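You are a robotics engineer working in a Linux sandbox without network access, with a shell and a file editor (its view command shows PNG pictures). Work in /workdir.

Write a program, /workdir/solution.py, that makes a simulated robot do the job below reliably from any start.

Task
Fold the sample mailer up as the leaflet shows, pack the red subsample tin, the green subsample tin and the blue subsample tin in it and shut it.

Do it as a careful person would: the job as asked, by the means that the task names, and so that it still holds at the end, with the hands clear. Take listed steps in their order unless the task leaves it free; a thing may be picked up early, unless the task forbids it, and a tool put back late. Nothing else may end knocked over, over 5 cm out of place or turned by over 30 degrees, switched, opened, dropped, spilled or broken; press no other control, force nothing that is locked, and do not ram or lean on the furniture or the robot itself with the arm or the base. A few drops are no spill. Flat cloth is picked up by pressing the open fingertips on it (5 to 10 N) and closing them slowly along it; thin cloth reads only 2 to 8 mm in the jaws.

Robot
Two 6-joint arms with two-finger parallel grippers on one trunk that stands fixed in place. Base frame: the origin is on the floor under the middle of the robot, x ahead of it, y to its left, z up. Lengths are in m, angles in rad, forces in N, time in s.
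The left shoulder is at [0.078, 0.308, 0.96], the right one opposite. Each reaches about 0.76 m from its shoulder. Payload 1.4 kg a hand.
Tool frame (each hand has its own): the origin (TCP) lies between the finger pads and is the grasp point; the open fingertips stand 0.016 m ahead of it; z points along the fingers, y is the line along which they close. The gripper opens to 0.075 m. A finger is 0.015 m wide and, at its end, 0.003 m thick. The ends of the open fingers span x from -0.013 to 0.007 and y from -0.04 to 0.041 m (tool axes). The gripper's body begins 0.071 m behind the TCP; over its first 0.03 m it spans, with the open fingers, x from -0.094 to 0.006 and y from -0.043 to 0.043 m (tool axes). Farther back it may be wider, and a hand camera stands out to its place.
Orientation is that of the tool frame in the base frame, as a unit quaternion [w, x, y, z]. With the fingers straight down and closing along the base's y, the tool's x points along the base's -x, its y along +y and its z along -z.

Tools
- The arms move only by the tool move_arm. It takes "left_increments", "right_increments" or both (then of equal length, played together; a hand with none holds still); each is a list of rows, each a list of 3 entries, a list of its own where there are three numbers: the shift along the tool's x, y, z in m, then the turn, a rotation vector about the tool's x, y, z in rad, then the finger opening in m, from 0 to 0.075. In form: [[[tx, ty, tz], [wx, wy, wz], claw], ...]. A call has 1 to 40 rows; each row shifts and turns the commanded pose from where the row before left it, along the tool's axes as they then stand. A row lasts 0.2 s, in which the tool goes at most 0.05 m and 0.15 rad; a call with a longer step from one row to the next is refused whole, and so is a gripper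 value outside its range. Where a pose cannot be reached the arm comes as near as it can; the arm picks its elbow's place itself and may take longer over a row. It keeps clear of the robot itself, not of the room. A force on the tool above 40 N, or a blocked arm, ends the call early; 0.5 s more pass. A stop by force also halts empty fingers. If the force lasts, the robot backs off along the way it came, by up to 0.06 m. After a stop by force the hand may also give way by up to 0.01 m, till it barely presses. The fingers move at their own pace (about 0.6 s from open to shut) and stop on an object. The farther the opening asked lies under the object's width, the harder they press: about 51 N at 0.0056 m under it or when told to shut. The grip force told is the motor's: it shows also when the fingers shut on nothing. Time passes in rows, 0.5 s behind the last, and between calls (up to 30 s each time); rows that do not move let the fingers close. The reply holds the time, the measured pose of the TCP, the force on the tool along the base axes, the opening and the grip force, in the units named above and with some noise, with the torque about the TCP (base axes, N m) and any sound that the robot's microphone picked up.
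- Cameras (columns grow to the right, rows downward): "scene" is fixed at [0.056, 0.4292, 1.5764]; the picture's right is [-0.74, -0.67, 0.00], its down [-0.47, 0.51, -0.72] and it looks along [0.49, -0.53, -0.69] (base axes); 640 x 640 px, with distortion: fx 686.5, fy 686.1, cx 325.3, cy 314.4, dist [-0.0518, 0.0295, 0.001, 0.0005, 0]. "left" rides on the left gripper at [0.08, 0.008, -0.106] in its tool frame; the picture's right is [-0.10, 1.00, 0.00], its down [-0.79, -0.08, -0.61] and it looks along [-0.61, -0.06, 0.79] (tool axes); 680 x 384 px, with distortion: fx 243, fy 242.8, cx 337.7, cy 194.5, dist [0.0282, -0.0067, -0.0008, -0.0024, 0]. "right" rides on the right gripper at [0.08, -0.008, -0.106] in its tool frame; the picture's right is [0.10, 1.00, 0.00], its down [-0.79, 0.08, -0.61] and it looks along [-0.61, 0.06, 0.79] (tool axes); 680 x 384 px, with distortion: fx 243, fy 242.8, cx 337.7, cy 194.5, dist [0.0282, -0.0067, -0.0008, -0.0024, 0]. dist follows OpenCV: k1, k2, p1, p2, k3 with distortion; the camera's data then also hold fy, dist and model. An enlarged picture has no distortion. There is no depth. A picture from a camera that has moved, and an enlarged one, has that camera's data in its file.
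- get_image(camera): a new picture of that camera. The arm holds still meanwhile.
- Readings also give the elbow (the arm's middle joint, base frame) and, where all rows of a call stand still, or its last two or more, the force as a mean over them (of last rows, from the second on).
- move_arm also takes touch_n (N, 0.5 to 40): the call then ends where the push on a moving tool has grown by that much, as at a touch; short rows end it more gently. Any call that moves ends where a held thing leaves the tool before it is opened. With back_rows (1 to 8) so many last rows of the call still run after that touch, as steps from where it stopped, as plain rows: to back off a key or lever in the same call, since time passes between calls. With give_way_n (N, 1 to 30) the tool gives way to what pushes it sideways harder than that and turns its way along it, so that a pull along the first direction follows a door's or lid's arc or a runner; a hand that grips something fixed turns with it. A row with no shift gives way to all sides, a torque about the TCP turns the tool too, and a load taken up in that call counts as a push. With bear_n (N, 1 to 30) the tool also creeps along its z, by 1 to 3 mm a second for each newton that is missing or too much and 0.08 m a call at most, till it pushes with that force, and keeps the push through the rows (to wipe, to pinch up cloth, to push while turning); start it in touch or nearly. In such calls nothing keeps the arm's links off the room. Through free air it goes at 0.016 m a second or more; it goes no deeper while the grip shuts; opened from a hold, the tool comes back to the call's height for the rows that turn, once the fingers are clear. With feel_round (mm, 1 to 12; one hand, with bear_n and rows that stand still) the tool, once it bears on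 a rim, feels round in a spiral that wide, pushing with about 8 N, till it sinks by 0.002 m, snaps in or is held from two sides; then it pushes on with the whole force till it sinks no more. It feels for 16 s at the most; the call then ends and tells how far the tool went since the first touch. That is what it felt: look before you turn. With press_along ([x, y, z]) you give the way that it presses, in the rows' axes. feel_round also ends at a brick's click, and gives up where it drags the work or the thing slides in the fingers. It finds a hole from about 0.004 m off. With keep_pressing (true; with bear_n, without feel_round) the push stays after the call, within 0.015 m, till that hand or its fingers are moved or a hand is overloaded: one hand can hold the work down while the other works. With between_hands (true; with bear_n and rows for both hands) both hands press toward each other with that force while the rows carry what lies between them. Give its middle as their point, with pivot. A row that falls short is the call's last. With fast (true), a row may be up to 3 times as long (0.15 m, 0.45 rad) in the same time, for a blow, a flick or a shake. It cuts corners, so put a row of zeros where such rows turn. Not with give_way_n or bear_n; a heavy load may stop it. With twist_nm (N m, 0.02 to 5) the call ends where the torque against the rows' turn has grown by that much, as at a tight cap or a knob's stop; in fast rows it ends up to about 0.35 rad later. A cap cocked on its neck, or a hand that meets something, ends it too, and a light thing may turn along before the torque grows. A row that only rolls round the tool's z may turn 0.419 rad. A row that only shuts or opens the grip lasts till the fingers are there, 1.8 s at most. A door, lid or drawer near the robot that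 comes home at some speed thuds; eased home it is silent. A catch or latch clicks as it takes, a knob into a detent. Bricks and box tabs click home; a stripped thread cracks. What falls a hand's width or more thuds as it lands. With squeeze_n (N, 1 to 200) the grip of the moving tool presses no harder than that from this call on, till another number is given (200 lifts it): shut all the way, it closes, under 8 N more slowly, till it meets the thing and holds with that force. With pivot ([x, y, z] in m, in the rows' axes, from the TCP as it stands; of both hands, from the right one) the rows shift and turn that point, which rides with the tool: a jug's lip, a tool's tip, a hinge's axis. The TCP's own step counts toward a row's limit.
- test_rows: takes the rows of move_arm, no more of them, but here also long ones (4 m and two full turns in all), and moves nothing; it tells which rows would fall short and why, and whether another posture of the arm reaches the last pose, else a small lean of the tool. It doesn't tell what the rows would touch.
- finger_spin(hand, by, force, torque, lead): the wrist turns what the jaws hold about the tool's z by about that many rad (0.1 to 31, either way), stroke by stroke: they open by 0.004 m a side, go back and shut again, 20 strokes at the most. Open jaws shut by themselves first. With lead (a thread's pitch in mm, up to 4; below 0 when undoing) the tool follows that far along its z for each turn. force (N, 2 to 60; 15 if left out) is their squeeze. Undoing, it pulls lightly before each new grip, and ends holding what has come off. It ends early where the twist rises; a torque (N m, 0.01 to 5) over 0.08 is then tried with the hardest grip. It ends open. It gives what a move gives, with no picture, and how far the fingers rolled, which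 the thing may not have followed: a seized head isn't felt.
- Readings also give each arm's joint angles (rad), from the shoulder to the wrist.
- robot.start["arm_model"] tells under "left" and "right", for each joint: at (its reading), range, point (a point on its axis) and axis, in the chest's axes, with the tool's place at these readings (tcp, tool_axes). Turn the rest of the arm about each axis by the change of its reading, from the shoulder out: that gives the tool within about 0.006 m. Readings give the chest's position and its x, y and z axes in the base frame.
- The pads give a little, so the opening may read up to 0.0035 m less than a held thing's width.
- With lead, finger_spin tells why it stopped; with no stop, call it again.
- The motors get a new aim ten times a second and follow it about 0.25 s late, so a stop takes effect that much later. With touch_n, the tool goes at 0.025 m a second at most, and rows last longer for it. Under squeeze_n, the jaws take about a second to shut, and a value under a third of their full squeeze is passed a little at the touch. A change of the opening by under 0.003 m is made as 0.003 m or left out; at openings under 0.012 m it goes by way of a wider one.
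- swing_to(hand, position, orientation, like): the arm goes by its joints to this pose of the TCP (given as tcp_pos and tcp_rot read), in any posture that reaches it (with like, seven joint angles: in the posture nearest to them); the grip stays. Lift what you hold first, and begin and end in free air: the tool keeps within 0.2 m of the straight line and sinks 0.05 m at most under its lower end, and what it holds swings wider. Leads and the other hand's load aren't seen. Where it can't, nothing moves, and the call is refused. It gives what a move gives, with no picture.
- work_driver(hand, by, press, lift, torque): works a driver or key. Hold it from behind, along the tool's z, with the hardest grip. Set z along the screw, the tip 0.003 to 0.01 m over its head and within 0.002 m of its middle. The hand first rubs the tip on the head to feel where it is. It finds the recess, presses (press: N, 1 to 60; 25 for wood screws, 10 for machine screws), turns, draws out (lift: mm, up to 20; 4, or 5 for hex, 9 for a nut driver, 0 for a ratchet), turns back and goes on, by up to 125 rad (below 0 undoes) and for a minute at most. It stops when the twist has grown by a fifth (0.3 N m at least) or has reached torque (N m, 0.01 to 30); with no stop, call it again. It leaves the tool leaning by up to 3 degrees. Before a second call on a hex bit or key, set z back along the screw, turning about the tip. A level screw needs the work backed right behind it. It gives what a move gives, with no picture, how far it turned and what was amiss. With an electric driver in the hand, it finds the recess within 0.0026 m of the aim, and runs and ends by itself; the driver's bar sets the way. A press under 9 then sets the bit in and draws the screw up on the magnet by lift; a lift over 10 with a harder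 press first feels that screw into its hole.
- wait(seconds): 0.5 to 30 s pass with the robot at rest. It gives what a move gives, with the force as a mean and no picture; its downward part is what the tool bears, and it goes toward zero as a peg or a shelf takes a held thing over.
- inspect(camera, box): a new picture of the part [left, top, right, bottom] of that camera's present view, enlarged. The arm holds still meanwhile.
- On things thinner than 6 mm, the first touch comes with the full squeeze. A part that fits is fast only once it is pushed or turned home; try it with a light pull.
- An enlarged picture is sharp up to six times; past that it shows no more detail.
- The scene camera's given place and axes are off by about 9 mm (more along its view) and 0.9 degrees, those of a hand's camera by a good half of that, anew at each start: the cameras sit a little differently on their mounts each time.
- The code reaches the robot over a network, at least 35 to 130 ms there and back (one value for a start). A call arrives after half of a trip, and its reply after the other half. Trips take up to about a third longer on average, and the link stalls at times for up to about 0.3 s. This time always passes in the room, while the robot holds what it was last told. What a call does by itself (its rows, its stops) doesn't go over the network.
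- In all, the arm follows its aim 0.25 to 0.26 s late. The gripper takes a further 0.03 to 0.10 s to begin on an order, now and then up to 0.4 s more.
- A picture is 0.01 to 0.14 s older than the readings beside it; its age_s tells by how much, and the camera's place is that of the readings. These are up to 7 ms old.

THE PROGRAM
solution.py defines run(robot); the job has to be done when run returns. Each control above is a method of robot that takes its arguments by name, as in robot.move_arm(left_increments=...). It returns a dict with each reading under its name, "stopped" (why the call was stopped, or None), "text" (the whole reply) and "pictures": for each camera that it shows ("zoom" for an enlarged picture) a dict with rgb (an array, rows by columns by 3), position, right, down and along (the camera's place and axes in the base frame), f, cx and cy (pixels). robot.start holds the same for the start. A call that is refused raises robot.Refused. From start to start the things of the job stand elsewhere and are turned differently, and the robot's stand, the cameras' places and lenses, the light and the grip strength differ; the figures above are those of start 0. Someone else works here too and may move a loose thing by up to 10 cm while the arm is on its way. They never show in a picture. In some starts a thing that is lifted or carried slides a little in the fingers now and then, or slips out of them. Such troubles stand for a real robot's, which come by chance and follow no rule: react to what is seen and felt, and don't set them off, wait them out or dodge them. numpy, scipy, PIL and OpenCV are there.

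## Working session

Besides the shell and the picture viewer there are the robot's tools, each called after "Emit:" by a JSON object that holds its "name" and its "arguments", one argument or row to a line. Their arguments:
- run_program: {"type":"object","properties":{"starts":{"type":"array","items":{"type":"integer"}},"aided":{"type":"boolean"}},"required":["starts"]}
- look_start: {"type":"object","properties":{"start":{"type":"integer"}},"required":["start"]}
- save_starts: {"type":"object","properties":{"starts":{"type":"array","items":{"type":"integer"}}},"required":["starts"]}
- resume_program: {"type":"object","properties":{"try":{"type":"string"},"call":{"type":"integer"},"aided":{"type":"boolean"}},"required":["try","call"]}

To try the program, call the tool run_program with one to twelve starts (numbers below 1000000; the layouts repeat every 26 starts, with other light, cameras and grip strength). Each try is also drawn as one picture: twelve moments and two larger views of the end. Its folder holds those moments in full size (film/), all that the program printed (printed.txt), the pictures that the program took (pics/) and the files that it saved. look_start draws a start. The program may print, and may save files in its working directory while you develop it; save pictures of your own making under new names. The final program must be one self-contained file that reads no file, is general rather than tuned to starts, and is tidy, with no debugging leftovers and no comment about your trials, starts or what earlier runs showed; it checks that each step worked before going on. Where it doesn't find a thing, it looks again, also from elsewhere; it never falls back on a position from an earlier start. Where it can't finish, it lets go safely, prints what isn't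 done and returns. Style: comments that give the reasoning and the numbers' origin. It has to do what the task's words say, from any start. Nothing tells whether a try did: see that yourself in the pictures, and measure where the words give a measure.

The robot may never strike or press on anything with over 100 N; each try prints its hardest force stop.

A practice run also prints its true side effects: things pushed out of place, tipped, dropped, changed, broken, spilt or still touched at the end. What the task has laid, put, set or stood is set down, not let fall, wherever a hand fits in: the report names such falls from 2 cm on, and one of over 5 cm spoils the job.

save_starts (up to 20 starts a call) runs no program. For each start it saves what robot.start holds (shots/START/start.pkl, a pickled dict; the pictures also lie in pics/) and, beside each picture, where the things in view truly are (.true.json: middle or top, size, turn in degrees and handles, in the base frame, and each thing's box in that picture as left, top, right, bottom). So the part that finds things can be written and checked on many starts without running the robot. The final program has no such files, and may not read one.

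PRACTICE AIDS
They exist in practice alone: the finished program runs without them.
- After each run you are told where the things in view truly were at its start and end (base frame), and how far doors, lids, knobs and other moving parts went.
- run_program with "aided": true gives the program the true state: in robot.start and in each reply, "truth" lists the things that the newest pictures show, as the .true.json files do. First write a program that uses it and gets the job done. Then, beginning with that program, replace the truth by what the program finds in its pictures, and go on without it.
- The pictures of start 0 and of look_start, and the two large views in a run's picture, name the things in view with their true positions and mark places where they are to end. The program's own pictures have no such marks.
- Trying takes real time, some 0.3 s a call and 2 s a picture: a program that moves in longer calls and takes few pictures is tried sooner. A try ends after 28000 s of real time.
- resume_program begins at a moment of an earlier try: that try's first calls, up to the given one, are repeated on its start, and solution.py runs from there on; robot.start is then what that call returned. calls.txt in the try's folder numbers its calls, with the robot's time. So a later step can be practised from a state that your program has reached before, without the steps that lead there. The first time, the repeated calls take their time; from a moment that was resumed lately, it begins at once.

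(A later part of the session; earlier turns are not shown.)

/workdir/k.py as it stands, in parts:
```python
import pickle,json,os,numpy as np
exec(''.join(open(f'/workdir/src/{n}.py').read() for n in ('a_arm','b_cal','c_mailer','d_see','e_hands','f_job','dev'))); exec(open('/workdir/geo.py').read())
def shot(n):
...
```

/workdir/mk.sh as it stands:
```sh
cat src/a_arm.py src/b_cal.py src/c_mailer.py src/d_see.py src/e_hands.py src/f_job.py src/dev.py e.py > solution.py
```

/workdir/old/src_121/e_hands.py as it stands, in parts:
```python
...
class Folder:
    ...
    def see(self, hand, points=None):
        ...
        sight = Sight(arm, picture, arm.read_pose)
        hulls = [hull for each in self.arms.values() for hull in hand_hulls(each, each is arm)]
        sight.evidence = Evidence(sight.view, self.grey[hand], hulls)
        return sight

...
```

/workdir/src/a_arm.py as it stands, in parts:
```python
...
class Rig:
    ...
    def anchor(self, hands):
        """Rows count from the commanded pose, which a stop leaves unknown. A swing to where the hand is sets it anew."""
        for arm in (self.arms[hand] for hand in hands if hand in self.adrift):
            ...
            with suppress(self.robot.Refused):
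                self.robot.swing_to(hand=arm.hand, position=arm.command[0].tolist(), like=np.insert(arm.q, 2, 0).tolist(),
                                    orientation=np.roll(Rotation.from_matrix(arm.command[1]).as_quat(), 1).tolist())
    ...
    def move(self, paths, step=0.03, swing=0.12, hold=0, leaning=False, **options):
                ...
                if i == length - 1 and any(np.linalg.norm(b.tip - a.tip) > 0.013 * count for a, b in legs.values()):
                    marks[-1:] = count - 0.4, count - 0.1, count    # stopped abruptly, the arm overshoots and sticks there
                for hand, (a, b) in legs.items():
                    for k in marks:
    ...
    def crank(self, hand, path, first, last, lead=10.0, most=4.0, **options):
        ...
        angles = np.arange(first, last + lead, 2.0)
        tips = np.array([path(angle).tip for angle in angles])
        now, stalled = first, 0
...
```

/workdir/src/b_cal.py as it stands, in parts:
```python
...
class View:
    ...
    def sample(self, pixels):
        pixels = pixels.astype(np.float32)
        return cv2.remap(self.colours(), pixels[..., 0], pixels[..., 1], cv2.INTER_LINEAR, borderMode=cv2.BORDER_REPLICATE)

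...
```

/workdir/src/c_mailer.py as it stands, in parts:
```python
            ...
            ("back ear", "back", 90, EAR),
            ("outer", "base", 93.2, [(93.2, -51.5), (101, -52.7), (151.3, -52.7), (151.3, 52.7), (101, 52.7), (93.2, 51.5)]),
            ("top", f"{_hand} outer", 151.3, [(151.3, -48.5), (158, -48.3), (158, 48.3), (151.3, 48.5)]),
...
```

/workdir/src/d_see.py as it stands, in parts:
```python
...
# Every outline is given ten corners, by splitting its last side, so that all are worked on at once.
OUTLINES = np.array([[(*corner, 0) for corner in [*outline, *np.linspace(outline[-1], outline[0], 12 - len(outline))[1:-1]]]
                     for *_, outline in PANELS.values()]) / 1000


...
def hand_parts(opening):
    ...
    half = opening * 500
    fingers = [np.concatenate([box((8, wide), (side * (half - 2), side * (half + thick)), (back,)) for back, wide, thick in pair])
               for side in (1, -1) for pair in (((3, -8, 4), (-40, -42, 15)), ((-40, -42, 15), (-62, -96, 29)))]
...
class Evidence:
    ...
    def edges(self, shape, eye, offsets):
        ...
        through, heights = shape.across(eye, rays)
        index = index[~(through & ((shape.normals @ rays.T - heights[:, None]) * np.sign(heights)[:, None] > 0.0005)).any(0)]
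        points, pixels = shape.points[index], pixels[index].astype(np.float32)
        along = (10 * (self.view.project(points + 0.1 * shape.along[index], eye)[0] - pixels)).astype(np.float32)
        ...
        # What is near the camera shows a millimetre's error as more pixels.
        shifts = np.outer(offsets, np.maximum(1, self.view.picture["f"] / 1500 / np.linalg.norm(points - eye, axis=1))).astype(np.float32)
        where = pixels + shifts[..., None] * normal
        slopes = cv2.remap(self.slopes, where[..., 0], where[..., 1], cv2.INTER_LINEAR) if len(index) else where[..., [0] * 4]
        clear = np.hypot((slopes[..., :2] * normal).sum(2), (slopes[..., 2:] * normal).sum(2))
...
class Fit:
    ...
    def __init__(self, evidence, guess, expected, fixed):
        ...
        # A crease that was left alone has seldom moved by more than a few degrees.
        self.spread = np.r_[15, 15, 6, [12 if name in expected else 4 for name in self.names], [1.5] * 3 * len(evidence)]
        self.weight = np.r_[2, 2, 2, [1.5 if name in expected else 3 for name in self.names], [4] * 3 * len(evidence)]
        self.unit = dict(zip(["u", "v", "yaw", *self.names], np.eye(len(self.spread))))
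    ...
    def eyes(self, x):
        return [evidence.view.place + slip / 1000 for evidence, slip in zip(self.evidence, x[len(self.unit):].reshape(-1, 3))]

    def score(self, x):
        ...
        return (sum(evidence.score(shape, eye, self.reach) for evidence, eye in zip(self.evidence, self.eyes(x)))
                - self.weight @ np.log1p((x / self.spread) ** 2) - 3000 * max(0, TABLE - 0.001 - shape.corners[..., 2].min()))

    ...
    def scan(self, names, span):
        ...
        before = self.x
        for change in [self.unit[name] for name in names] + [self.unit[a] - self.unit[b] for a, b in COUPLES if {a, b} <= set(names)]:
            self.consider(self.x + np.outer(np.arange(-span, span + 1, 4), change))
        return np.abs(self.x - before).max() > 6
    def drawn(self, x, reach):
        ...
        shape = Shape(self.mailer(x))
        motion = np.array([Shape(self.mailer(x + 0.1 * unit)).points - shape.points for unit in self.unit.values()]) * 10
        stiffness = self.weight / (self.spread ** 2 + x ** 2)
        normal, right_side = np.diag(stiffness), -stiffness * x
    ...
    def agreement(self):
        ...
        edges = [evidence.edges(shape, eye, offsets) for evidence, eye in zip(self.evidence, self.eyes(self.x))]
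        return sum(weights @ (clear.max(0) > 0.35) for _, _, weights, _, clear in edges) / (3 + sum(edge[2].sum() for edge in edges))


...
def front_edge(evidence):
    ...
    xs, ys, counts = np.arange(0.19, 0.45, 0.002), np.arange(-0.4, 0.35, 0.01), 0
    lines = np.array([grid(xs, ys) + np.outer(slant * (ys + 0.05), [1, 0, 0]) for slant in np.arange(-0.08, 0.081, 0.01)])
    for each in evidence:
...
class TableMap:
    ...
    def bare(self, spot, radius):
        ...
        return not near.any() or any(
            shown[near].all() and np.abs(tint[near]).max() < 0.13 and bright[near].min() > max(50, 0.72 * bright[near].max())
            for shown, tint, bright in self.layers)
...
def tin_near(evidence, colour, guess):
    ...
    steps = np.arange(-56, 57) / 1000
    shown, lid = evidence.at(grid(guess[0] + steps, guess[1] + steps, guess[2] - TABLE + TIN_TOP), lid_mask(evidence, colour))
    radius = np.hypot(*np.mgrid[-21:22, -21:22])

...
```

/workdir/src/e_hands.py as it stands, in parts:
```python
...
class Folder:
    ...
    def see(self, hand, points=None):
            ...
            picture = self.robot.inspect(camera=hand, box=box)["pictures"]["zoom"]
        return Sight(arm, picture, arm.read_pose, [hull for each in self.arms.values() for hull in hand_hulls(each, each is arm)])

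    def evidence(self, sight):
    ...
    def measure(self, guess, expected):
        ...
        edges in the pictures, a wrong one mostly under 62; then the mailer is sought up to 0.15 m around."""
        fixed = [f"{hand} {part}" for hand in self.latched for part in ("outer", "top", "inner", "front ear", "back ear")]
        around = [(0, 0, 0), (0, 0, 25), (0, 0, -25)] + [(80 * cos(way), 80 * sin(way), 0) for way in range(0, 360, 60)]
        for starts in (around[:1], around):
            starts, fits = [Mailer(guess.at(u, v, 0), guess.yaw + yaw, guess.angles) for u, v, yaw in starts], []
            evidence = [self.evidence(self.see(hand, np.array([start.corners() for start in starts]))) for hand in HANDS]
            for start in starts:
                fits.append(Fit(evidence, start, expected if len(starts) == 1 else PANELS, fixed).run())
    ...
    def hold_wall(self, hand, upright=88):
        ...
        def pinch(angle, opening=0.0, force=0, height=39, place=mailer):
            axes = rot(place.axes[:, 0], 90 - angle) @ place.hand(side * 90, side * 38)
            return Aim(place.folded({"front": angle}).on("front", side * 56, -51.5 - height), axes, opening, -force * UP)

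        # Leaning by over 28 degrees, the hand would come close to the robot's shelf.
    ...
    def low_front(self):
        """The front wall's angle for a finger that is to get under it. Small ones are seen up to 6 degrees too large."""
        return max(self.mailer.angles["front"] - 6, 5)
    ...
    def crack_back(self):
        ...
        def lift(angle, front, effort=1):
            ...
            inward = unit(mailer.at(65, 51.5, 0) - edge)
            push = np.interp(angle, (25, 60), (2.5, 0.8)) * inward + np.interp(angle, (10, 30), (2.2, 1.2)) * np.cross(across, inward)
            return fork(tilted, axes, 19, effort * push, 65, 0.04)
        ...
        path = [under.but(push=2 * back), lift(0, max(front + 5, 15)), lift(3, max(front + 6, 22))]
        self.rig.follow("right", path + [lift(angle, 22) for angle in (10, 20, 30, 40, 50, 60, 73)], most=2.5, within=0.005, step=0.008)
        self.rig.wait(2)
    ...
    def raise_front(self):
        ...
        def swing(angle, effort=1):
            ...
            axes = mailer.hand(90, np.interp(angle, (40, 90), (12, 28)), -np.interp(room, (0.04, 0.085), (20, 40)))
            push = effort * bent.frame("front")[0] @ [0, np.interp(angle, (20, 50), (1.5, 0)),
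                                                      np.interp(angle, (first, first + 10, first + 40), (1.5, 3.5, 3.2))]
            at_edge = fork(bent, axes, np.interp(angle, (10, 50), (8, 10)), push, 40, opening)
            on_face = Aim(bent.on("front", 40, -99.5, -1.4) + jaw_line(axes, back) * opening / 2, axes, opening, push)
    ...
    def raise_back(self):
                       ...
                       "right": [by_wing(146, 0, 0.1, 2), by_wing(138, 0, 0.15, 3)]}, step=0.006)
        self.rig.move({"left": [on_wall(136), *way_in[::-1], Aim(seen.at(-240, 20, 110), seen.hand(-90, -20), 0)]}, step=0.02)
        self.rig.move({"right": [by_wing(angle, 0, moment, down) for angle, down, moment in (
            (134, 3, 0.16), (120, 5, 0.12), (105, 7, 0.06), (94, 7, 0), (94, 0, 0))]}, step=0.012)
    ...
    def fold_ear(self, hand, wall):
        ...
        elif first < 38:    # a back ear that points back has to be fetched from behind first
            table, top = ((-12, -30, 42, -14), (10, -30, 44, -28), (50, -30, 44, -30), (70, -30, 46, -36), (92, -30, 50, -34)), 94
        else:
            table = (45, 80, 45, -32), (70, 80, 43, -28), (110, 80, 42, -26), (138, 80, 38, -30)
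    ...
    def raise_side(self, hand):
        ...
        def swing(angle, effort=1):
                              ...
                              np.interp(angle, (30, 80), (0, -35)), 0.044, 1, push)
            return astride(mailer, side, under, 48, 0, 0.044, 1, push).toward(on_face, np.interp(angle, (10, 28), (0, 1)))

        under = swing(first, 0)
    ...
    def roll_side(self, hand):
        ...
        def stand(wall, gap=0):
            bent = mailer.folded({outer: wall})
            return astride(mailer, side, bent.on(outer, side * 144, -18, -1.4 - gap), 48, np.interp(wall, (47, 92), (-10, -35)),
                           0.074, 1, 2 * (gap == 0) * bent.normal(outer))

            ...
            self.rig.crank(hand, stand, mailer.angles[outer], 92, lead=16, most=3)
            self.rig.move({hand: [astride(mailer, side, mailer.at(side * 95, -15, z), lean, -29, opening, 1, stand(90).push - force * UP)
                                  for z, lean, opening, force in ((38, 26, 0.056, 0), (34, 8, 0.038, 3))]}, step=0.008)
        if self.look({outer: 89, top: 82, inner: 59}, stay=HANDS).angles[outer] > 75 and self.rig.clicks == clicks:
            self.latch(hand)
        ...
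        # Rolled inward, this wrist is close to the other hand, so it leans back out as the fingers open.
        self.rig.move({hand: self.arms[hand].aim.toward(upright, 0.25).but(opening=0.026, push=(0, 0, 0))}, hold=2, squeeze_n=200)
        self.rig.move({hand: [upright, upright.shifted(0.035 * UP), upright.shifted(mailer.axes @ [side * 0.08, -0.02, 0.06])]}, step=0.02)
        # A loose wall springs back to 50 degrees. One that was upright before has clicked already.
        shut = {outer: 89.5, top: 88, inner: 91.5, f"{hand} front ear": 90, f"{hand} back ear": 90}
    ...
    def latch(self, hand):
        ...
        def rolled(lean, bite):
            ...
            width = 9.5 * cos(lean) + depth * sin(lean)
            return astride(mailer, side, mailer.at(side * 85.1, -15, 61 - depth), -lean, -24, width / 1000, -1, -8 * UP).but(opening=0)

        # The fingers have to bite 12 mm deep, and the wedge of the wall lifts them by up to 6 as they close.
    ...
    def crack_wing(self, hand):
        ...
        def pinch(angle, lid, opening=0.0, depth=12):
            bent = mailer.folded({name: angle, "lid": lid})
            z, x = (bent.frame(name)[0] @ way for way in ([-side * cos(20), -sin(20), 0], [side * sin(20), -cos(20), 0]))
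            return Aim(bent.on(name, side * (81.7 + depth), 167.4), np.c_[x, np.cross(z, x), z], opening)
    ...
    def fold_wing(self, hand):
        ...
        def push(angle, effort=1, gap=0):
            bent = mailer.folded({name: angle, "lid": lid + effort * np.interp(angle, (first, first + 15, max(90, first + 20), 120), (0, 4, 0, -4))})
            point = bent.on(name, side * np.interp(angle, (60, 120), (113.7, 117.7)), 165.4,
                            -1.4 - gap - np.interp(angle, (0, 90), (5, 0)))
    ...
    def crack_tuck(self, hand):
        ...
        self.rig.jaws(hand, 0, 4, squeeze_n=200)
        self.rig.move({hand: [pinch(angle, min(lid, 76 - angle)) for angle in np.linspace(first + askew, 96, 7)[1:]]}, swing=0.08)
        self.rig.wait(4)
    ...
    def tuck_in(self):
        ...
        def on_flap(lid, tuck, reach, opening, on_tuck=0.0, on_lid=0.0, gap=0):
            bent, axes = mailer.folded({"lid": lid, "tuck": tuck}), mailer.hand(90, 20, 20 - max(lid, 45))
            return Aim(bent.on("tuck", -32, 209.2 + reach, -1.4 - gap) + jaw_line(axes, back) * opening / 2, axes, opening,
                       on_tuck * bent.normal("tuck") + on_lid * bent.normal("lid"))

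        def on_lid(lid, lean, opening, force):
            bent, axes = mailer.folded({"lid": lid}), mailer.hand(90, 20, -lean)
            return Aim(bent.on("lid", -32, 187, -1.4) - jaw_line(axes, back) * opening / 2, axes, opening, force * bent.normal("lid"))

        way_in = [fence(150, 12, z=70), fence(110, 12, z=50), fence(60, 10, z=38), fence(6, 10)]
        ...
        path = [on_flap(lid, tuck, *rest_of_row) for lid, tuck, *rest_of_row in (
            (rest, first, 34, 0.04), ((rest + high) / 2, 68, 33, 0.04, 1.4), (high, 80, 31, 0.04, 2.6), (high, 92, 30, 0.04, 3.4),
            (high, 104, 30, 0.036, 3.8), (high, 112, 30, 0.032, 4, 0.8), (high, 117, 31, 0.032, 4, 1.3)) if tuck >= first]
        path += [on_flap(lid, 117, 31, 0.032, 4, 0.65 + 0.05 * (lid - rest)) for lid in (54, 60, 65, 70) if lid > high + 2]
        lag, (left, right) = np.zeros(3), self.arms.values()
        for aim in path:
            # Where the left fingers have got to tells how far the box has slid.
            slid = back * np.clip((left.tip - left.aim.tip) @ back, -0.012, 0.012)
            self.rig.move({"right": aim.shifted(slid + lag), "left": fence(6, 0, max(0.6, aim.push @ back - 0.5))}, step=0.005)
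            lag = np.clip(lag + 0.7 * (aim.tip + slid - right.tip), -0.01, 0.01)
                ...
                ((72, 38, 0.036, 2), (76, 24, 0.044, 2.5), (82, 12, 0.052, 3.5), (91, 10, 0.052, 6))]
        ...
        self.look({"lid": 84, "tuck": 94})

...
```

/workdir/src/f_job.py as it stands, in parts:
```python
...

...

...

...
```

```bash
cd /workdir && cp -r src old/src_152 && cat > wrap1.py <<'E'
from rp import sub
A,B,C,D,E,F=(f'src/{n}.py' for n in('a_arm','b_cal','c_mailer','d_see','e_hands','f_job'))
def w(path,old,new): sub(path,old,new)
def cut(path,before,after,indent):
    """break the line between two adjoining pieces"""
    sub(path,before+' '+after,before+'\n'+' '*indent+after)
w(A,'"""Rows count from the commanded pose, which a stop leaves unknown. A swing to where the hand is sets it anew."""','"""Rows count from the commanded pose, which a stop leaves unknown. A swing to where the hand is sets it."""')
cut(A,'position=arm.command[0].tolist(),','like=np.insert',36)
w(A,'''                    marks[-1:] = count - 0.4, count - 0.1, count    # stopped abruptly, the arm overshoots and sticks there
''','''                    # Stopped abruptly, the arm would overshoot and stick there.
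                    marks[-1:] = count - 0.4, count - 0.1, count
''')
cut(B,'cv2.INTER_LINEAR,','borderMode=',25)
cut(C,'(151.3, -52.7),','(151.3, 52.7), (101',37)
w(D,'''OUTLINES = np.array([[(*corner, 0) for corner in [*outline, *np.linspace(outline[-1], outline[0], 12 - len(outline))[1:-1]]]
''','''OUTLINES = np.array([[(*corner, 0) for corner in
                      [*outline, *np.linspace(outline[-1], outline[0], 12 - len(outline))[1:-1]]]
''')
cut(D,'(back,))','for back, wide, thick in pair])',31)
w(D,'''        index = index[~(through & ((shape.normals @ rays.T - heights[:, None]) * np.sign(heights)[:, None] > 0.0005)).any(0)]
''','''        beyond = (shape.normals @ rays.T - heights[:, None]) * np.sign(heights)[:, None] > 0.0005
        index = index[~(through & beyond).any(0)]
''')
w(D,'''        shifts = np.outer(offsets, np.maximum(1, self.view.picture["f"] / 1500 / np.linalg.norm(points - eye, axis=1))).astype(np.float32)
''','''        scale = np.maximum(1, self.view.picture["f"] / 1500 / np.linalg.norm(points - eye, axis=1))
        shifts = np.outer(offsets, scale).astype(np.float32)
''')
w(D,'''slopes = cv2.remap(self.slopes, where[..., 0], where[..., 1], cv2.INTER_LINEAR) if len(index) else where[..., [0] * 4]''','''slopes = (cv2.remap(self.slopes, where[..., 0], where[..., 1], cv2.INTER_LINEAR) if len(index)
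                  else where[..., [0] * 4])''')
cut(D,'else 4 for name in self.names],','[1.5] * 3',28)
cut(D,'else 3 for name in self.names],','[4] * 3',28)
cut(D,'slip / 1000','for evidence, slip',16)
cut(D,'** 2)','- 3000 * max',16)
w(D,'''        for change in [self.unit[name] for name in names] + [self.unit[a] - self.unit[b] for a, b in COUPLES if {a, b} <= set(names)]:
''','''        coupled = [self.unit[a] - self.unit[b] for a, b in COUPLES if {a, b} <= set(names)]
        for change in [self.unit[name] for name in names] + coupled:
''')
w(D,'''        motion = np.array([Shape(self.mailer(x + 0.1 * unit)).points - shape.points for unit in self.unit.values()]) * 10
''','''        motion = np.array([Shape(self.mailer(x + 0.1 * way)).points - shape.points for way in self.unit.values()]) * 10
''')
w(D,'''        return sum(weights @ (clear.max(0) > 0.35) for _, _, weights, _, clear in edges) / (3 + sum(edge[2].sum() for edge in edges))
''','''        agreeing = sum(weights @ (clear.max(0) > 0.35) for _, _, weights, _, clear in edges)
        return agreeing / (3 + sum(weights.sum() for _, _, weights, _, _ in edges))
''')
cut(D,'[1, 0, 0])','for slant in',22)
cut(D,'max() < 0.13','and bright[near].min()',12)
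w(D,'''    shown, lid = evidence.at(grid(guess[0] + steps, guess[1] + steps, guess[2] - TABLE + TIN_TOP), lid_mask(evidence, colour))
''','''    points = grid(guess[0] + steps, guess[1] + steps, guess[2] - TABLE + TIN_TOP)
    shown, lid = evidence.at(points, lid_mask(evidence, colour))
''')
w(E,'''        return Sight(arm, picture, arm.read_pose, [hull for each in self.arms.values() for hull in hand_hulls(each, each is arm)])
''','''        hulls = [hull for each in self.arms.values() for hull in hand_hulls(each, each is arm)]
        return Sight(arm, picture, arm.read_pose, hulls)
''')
cut(E,'for hand in self.latched','for part in ("outer", "top", "inner", "front ear"',17)
w(E,'''            evidence = [self.evidence(self.see(hand, np.array([start.corners() for start in starts]))) for hand in HANDS]
''','''            corners = np.array([start.corners() for start in starts])
            evidence = [self.evidence(self.see(hand, corners)) for hand in HANDS]
''')
w(E,'''            return Aim(place.folded({"front": angle}).on("front", side * 56, -51.5 - height), axes, opening, -force * UP)
''','''            tip = place.folded({"front": angle}).on("front", side * 56, -51.5 - height)
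            return Aim(tip, axes, opening, -force * UP)
''')
w(E,'''"""The front wall's angle for a finger that is to get under it. Small ones are seen up to 6 degrees too large."""''','''"""The front wall's angle for a finger that is to get under it. Small ones look up to 6 degrees too large."""''')
w(E,'''push = np.interp(angle, (25, 60), (2.5, 0.8)) * inward + np.interp(angle, (10, 30), (2.2, 1.2)) * np.cross(across, inward)''','''push = (np.interp(angle, (25, 60), (2.5, 0.8)) * inward
                    + np.interp(angle, (10, 30), (2.2, 1.2)) * np.cross(across, inward))''')
cut(E,'50, 60, 73)],','most=2.5',24)
w(E,'''            push = effort * bent.frame("front")[0] @ [0, np.interp(angle, (20, 50), (1.5, 0)),
                                                      np.interp(angle, (first, first + 10, first + 40), (1.5, 3.5, 3.2))]
''','''            push = effort * bent.frame("front")[0] @ [0, np.interp(angle, (20, 50), (1.5, 0)),
                                                      np.interp(angle - first, (0, 10, 40), (1.5, 3.5, 3.2))]
''')
w(E,'''        self.rig.move({"left": [on_wall(136), *way_in[::-1], Aim(seen.at(-240, 20, 110), seen.hand(-90, -20), 0)]}, step=0.02)
''','''        aside = Aim(seen.at(-240, 20, 110), seen.hand(-90, -20), 0)
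        self.rig.move({"left": [on_wall(136), *way_in[::-1], aside]}, step=0.02)
''')
w(E,'''            table, top = ((-12, -30, 42, -14), (10, -30, 44, -28), (50, -30, 44, -30), (70, -30, 46, -36), (92, -30, 50, -34)), 94
''','''            table = (-12, -30, 42, -14), (10, -30, 44, -28), (50, -30, 44, -30), (70, -30, 46, -36), (92, -30, 50, -34)
            top = 94
''')
w(E,'''            return astride(mailer, side, under, 48, 0, 0.044, 1, push).toward(on_face, np.interp(angle, (10, 28), (0, 1)))
''','''            at_edge = astride(mailer, side, under, 48, 0, 0.044, 1, push)
            return at_edge.toward(on_face, np.interp(angle, (10, 28), (0, 1)))
''')
w(E,'''-1.4 - gap), 48, np.interp(wall, (47, 92), (-10, -35)),
                           0.074,''','''-1.4 - gap), 48,
                           np.interp(wall, (47, 92), (-10, -35)), 0.074,''')
w(E,'''            self.rig.move({hand: [astride(mailer, side, mailer.at(side * 95, -15, z), lean, -29, opening, 1, stand(90).push - force * UP)
                                  for z, lean, opening, force in ((38, 26, 0.056, 0), (34, 8, 0.038, 3))]}, step=0.008)
''','''            over_it = [astride(mailer, side, mailer.at(side * 95, -15, z), lean, -29, opening, 1, stand(90).push - down)
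                       for z, lean, opening, down in ((38, 26, 0.056, 0), (34, 8, 0.038, 3 * UP))]
            self.rig.move({hand: over_it}, step=0.008)
''')
w(E,'''        self.rig.move({hand: self.arms[hand].aim.toward(upright, 0.25).but(opening=0.026, push=(0, 0, 0))}, hold=2, squeeze_n=200)
        self.rig.move({hand: [upright, upright.shifted(0.035 * UP), upright.shifted(mailer.axes @ [side * 0.08, -0.02, 0.06])]}, step=0.02)
''','''        opened = self.arms[hand].aim.toward(upright, 0.25).but(opening=0.026, push=(0, 0, 0))
        aside = upright.shifted(mailer.axes @ [side * 0.08, -0.02, 0.06])
        self.rig.move({hand: opened}, hold=2, squeeze_n=200)
        self.rig.move({hand: [upright, upright.shifted(0.035 * UP), aside]}, step=0.02)
''')
w(E,'''            return astride(mailer, side, mailer.at(side * 85.1, -15, 61 - depth), -lean, -24, width / 1000, -1, -8 * UP).but(opening=0)
''','''            point = mailer.at(side * 85.1, -15, 61 - depth)
            return astride(mailer, side, point, -lean, -24, width / 1000, -1, -8 * UP).but(opening=0)
''')
cut(E,'z, x = (bent.frame(name)[0] @ way','for way in',20)
w(E,'''            bent = mailer.folded({name: angle, "lid": lid + effort * np.interp(angle, (first, first + 15, max(90, first + 20), 120), (0, 4, 0, -4))})
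''','''            give = np.interp(angle, (first, first + 15, max(90, first + 20), 120), (0, 4, 0, -4))
            bent = mailer.folded({name: angle, "lid": lid + effort * give})
''')
cut(E,'min(lid, 76 - angle))','for angle in',30)
w(E,'''            return Aim(bent.on("tuck", -32, 209.2 + reach, -1.4 - gap) + jaw_line(axes, back) * opening / 2, axes, opening,
                       on_tuck * bent.normal("tuck") + on_lid * bent.normal("lid"))
''','''            tip = bent.on("tuck", -32, 209.2 + reach, -1.4 - gap) + jaw_line(axes, back) * opening / 2
            return Aim(tip, axes, opening, on_tuck * bent.normal("tuck") + on_lid * bent.normal("lid"))
''')
w(E,'''            return Aim(bent.on("lid", -32, 187, -1.4) - jaw_line(axes, back) * opening / 2, axes, opening, force * bent.normal("lid"))
''','''            tip = bent.on("lid", -32, 187, -1.4) - jaw_line(axes, back) * opening / 2
            return Aim(tip, axes, opening, force * bent.normal("lid"))
''')
w(E,'''            (rest, first, 34, 0.04), ((rest + high) / 2, 68, 33, 0.04, 1.4), (high, 80, 31, 0.04, 2.6), (high, 92, 30, 0.04, 3.4),
            (high, 104, 30, 0.036, 3.8), (high, 112, 30, 0.032, 4, 0.8), (high, 117, 31, 0.032, 4, 1.3)) if tuck >= first]
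        path += [on_flap(lid, 117, 31, 0.032, 4, 0.65 + 0.05 * (lid - rest)) for lid in (54, 60, 65, 70) if lid > high + 2]
''','''            (rest, first, 34, 0.04), ((rest + high) / 2, 68, 33, 0.04, 1.4), (high, 80, 31, 0.04, 2.6),
            (high, 92, 30, 0.04, 3.4), (high, 104, 30, 0.036, 3.8), (high, 112, 30, 0.032, 4, 0.8),
            (high, 117, 31, 0.032, 4, 1.3)) if tuck >= first]
        path += [on_flap(lid, 117, 31, 0.032, 4, 0.65 + 0.05 * (lid - rest))
                 for lid in (54, 60, 65, 70) if lid > high + 2]
''')
cut(E,'aim.push @ back - 0.5))},','step=0.005)',26)
cut(E,'fence(6, 8), fence(6, 10)]},','step=0.005',22)
w(E,'''        self.rig.move({"left": way_in[-2::-1], "right": [down[-1].but(push=(0, 0, 0)).shifted(up * UP) for up in (0, 0.02, 0.06)]})
''','''        eased = down[-1].but(push=(0, 0, 0))
        self.rig.move({"left": way_in[-2::-1], "right": [eased.shifted(up * UP) for up in (0, 0.02, 0.06)]})
''')
cut(F,'(0, 50, -20),','(45, 38, -25)',9)
w(F,'''            # Past -0.06 the base would overhang. Around 0 a finger that closes on the front wall catches the table's edge.
''','''            # Past -0.06 the base would overhang. Around 0 a finger that closes
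            # on the front wall would catch the table's edge instead.
''')
cut(F,'[nearer, 0, 0], self.home.yaw)','for nearer in',17)
cut(F,'[nearer, aside, 0], -91)','for aside in',18)
w(F,'''            self.rig.travel({hand: self.station(hand) for hand in HANDS}, hold=4)     # a picture is older than its readings
''','''            # A picture is older than its readings, so the hands come to rest first.
            self.rig.travel({hand: self.station(hand) for hand in HANDS}, hold=4)
''')
w(F,'''"""The poses through which the blank is slid. A long turn is made near the table's edge, clear of the leaflet."""''','''"""The poses through which the blank is slid. A long turn is made near the table's edge, off the leaflet."""''')
cut(F,'1.5 * unit(way))],','most=3',24)
w(F,'''        for end, (spin, lean_u, lean_v) in itertools.product([end for end in ends if self.room_for(colour, end)], DRAGS):
''','''        ends = [end for end in ends if self.room_for(colour, end)]
        for end, (spin, lean_u, lean_v) in itertools.product(ends, DRAGS):
''')
cut(F,'lambda: hand in self.latched,','self.roll_side',21)
w(F,'''lambda colour=colour: self.well_placed(colour), self.put_aside, colour)
               for colour in COLOURS),''','''lambda colour=colour: self.well_placed(colour),
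                    self.put_aside, colour) for colour in COLOURS),''')
E
python3 wrap1.py; awk 'length>120 {print FILENAME":"FNR": "$0}' src/[a-f]_*.py; echo 'def run(robot): begin(robot).go()' > e.py; sh mk.sh; python3 mock.py 13,0,1,15,20 2>&1 | tail; cat mock.py | head -60
```

```text
13 ok calls 478 time 1066 rows 3433 pics 104
    raise_back>raise_back:r lean 4
0 ok calls 472 time 1045 rows 3350 pics 102
1 ok calls 477 time 1069 rows 3452 pics 104
15 ok calls 453 time 1009 rows 3224 pics 98
20 ok calls 488 time 1092 rows 3535 pics 108
"""python3 mock.py starts [opts]: v verbose, c clearances, f full calibration aims, x=..,y=..,w=.. home"""
import sys,pickle,json,os,copy,traceback
src=open('solution.py').read(); geo=open('geo.py').read(); os.makedirs('/tmp/mock',exist_ok=True); os.chdir('/tmp/mock'); G={}; exec(compile(src,'solution.py','exec'),G); exec(geo,G)
import numpy as np
from scipy.spatial.transform import Rotation as Rot
from scipy.spatial import cKDTree
opt=dict((a.split('=')+[1])[:2] for a in sys.argv[2:])
G['log']=lambda *a:None
class Mock:
    class Refused(Exception): pass
    def __init__(s,n):
        s.start=pickle.load(open(f'/workdir/shots/{n}/start.pkl','rb')); s.verbose='v' in opt; s.full='f' in opt
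        s.start['truth']=json.load(open(f'/workdir/shots/{n}/pics/000_scene.true.json'))['things']; s.start['pictures']['zoom']=s.start['pictures']['left']
        s.K={h:G['Arm'](s.start,h) for h in ('left','right')}; s.q={h:s.K[h].zero.copy() for h in s.K}; s.qc=copy.deepcopy(s.q)
        s.cmd={h:(np.array(s.start[h+'_tcp_pos']),s.K[h].read_pose[1]) for h in s.K}; s.rep=dict(s.start); s.n=0; s.t=0; s.rows=0
    def move_arm(s,**kw):
        s.n+=1; s.rep=dict(s.rep); name=[f.name for f in traceback.extract_stack()]
        for h in s.K:
            rows=kw.get(h+'_increments')
            if not rows: continue
            p,R=s.cmd[h]
            for t,w,g in rows:
                assert np.linalg.norm(t)<=0.05 and np.linalg.norm(w)<=0.15
                p=p+R@t; R=R@Rot.from_rotvec(w).as_matrix()
            s.q[h]=job.arms[h].q.copy()
            s.cmd[h]=(p,R); a,A=s.K[h].chain(s.q[h])[:2]
            s.rep[h+'_tcp_pos']=a.tolist(); s.rep[h+'_tcp_rot']=Rot.from_matrix(A).as_quat()[[3,0,1,2]].tolist(); s.rep[h+'_gripper_width']=0.041 if ('pick_tin' in name or 'carry' in name) and g==0 else g
            s.rep[h+'_joint angles']=np.insert(s.q[h],2,0).tolist(); n=len(rows); s.rep[h+'_ft_force']=(-job.arms[h].aim.push).tolist()
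        s.rep['heard']='click' if any(f.f_code.co_name=='latch' and f.f_locals.get('lean')==24 for f,_ in traceback.walk_stack(None)) else None
        s.t+=n*0.2+0.6; s.rep['time']=s.t; s.rows+=n
        return s.rep
    def noisy(s,j,g,expected):
        if 'n' not in opt or j.stage<2: return g
        r=np.random.default_rng([int(opt['n']),s.n,j.layout]); h=j.flat_home if j.stage<4 else j.home; k=1 if j.holder else 1.6
        if j.stage<4 and j.holder and not expected: return g
        a={n:g.angles[n]+r.uniform(-5,5) for n in expected if not any(n.startswith(x) and 'wing' not in n for x in j.latched)}
        if j.stage in(4,5) and 'back' not in expected: a['back']=r.uniform(68,92)
        if j.stage in(9,) and 'lid' not in expected: a['lid']=r.uniform(-24,-12)
        return G['Mailer'](h.at(*(k*r.uniform(-11,11,2)),0),h.yaw+k*r.uniform(-1,1)*(7 if j.stage<4 else 3),{**g.angles,**a})
    def wait(s,seconds): s.t+=seconds; return s.rep
    def inspect(s,camera,box): return dict(pictures={'zoom':s.start['pictures'][camera]},truth=s.start['truth'])
    def get_image(s,camera): return dict(pictures={camera:s.start['pictures'][camera]},truth=s.start['truth'])
found={}; LOW=[]; last={}
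def note(key,val,txt):
    if key not in found or val<found[key][0]: found[key]=(val,txt)
_cf=G['Arm'].command_for; _fold=G['Mailer'].folded; _init=G['Aim'].__init__
def command_for(arm,aim):
    r=_cf(arm,aim); st=[f.name for f in traceback.extract_stack()]; fn=[n for n in st[st.index('attempt')+2:] if n not in('move','_logged','command_for','<lambda>','<dictcomp>')] if 'attempt' in st else ['?']
    where=st[st.index('attempt')+2][:10]+'>'+'/'.join(fn[-2:])+':'+arm.hand[0]
    if arm.leant>1: note((where,'lean'),-arm.leant,f'{arm.leant:.0f}')
    if 'c' in opt and job.mailer is not None:
        C=G['arm_cloud'](arm,arm.q+arm.bend(arm.q),aim.opening); al=np.concatenate(list(C.values())); last[arm.hand]=al[::2]
        if al[:,1].max()>0.42: note((where,'ymax'),-al[:,1].max(),f'{al[:,1].max():.3f}')
        sh=np.linalg.norm(np.maximum(0,np.c_[al[:,0]-0.165,al[:,2]-0.855,0.78-al[:,2]]),axis=1).min()*1000
        if sh<20: note((where,'shelf'),sh,f'{sh:.0f}')
        if job.stage>=2 and job.stage!=9: LOW.append(job.home.flat('base',al[al[:,2]<0.74+0.026]))
        if len(last)==2:
            d=cKDTree(last['left']).query(last['right'],distance_upper_bound=0.04)[0].min()*1000
            if d<30: note((where,'LR'),d,f'{d:.0f}')
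        if 'pack' in st and 'travel' not in fn:
```

```bash
cd /workdir && cat final.sh && sh final.sh && wc solution.py && python3 -c "import ast;ast.parse(open('solution.py').read());print('ok')" && grep -n -i "truth\|open(\|pickle\|debug\|start 1\|layout\|trial" solution.py | head -20; md5sum solution.py
```

```text
cat src/a_arm.py src/b_cal.py src/c_mailer.py src/d_see.py src/e_hands.py src/f_job.py > solution.py
  2485  16296 133945 solution.py
ok
51703fa6a03d4d306e382329ee75162b  solution.py
```

```bash
cd /workdir && sed -n 1,140p solution.py
```

```text
"""Fold a flat roll-end mailer, pack three tins in it and shut it.

The hand cameras find the flat blank, which also serves to calibrate the arms. The mailer is then
folded in the leaflet's order: front and back wall, ears, side walls, and after the tins the wings,
the tuck flap and the lid. After every move a model of its panels is fitted to new pictures, and a
step is repeated till the fit shows it done.

Lengths are in m in the base frame, and in mm in the mailer's own frame: u to its right, v toward
its lid, z up. Angles are in degrees, those of the arms' joints in rad.
"""
import itertools
import math
from collections import Counter
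from contextlib import suppress

import cv2
import numpy as np
from scipy.spatial.transform import Rotation

HANDS = ("left", "right")
OTHER = {"left": "right", "right": "left"}
TABLE = 0.740                        # height of the table top (m)
TIP = 0.016                          # the fingertips stand this far ahead of the TCP (m)
DOWN = np.diag([-1.0, 1.0, -1.0])    # fingers straight down, closing along the base's y
UP = np.array([0.0, 0.0, 1.0])


class Trouble(Exception):
    """A step cannot be done, or did not work."""


class OutOfReach(Trouble):
    """A pose lies beyond the arm's joints. Nothing has moved."""


def turn(vector):
    """Rotation matrix of a rotation vector (rad)."""
    return cv2.Rodrigues(np.asarray(vector, float))[0]


def rot(axis, degrees):
    """Rotation matrix about 'x', 'y', 'z' or a unit vector."""
    axis = np.eye(3)["xyz".index(axis)] if isinstance(axis, str) else np.asarray(axis, float)
    return turn(axis * math.radians(degrees))


def rotvec(matrix):
    return Rotation.from_matrix(matrix).as_rotvec()


def skew(vector):
    """The matrix that takes the cross product with this vector from the left."""
    x, y, z = vector
    return np.array([[0, -z, y], [z, 0, -x], [-y, x, 0]])


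def unit(vector):
    return vector / np.linalg.norm(vector, axis=-1, keepdims=True)


def sin(degrees):
    return math.sin(math.radians(degrees))


def cos(degrees):
    return math.cos(math.radians(degrees))


def wrap(degrees):
    return (degrees + 180) % 360 - 180


# ---------------------------------------------------------------- the arms

# Measured on this type of arm, per joint from the shoulder out.
PLAY = np.array([7.3, 24.0, 18.9, 21.0, 17.0, 16.0]) * 1e-3     # friction leaves a joint this far short (rad)
SAG = np.array([-0.9, 4.4, 0.9, 2.5, -1.3, -2.2]) * 1e-3        # its steady offset from the command (rad)
GAIN = np.array([80.0, 80.0, 80.0, 10.0, 10.0, 10.0])           # motor stiffness (N m / rad)
FLEX = np.radians([0.06, 0.051, 0.073, 0.41, 0.44, 0.4])        # give behind the encoder (rad / N m)
BACKLASH = np.radians([-0.157, -0.112, -0.029, -0.038, -0.093, -0.046])

# What differs anew each time, with its spread: six joint zeros, the camera's
# shift and turn on its mount, and the shift and turn of the arm's foot.
CAL_SPREAD = np.r_[0.02, 0.02, 0.02, 0.07, 0.03, 0.04, [0.008] * 3, [0.008] * 3,
                   0.015, 0.006, 0.006, 0.006, 0.015, 0.002]


class Aim:
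    """Where a hand is to be: the point between its fingertips, its axes, its
    opening, and the force that it is to put on what it touches."""

    def __init__(self, tip, axes, opening, push=(0, 0, 0)):
        self.tip, self.axes, self.opening = np.array(tip, float), axes, opening
        self.push = np.array(push, float)

    def but(self, **changes):
        return Aim(**{**vars(self), **changes})

    def shifted(self, by):
        return self.but(tip=self.tip + by)

    def drawn_back(self, distance):
        return self.shifted(-distance * self.axes[:, 2])

    def toward(self, other, share):
        return Aim(self.tip + share * (other.tip - self.tip),
                   self.axes @ turn(share * rotvec(self.axes.T @ other.axes)),
                   self.opening + share * (other.opening - self.opening),
                   self.push + share * (other.push - self.push))


class Arm:
    """One arm: its kinematics as read, and the corrections that give its true pose."""

    JOINTS = [0, 1, 3, 4, 5, 6]     # the third entry of the readings is a fixed dummy

    def __init__(self, start, hand):
        self.hand = hand
        self.side = 1 if hand == "right" else -1
        model = start["arm_model"][hand]
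        chest, origin = np.array(start["chest axes"], float).T, np.array(start["chest position"])
        self.zero = np.array(model["at"])[self.JOINTS]
        self.low, self.high = np.array(model["range"])[self.JOINTS].T
        self.points = np.array(model["point"])[self.JOINTS] @ chest.T + origin
        self.joint_axes = unit(np.array(model["axis"])[self.JOINTS] @ chest.T)
        self.tcp0 = chest @ model["tcp"] + origin
        self.axes0 = Rotation.from_matrix(chest @ np.array(model["tool_axes"]).T).as_matrix()
        self.foot = self.points[0]
        self.cal = np.zeros(18)
        self.sag = SAG.copy()
        self.lead = np.zeros(6)     # side of its play on which each joint lies, -1 to 1
        self.load = np.zeros(6)     # joint torques that the intended push takes
        self.extra = np.zeros(6)    # further torques, learnt from how far the hand lags
        self.read(start)
        self.rest_here(self.width)

    def chain(self, q):
        """TCP, tool axes, Jacobian and joint points of the ideal arm."""
        R, shift = np.eye(3), np.zeros(3)
        axes, points = np.empty((6, 3)), np.empty((6, 3))
```

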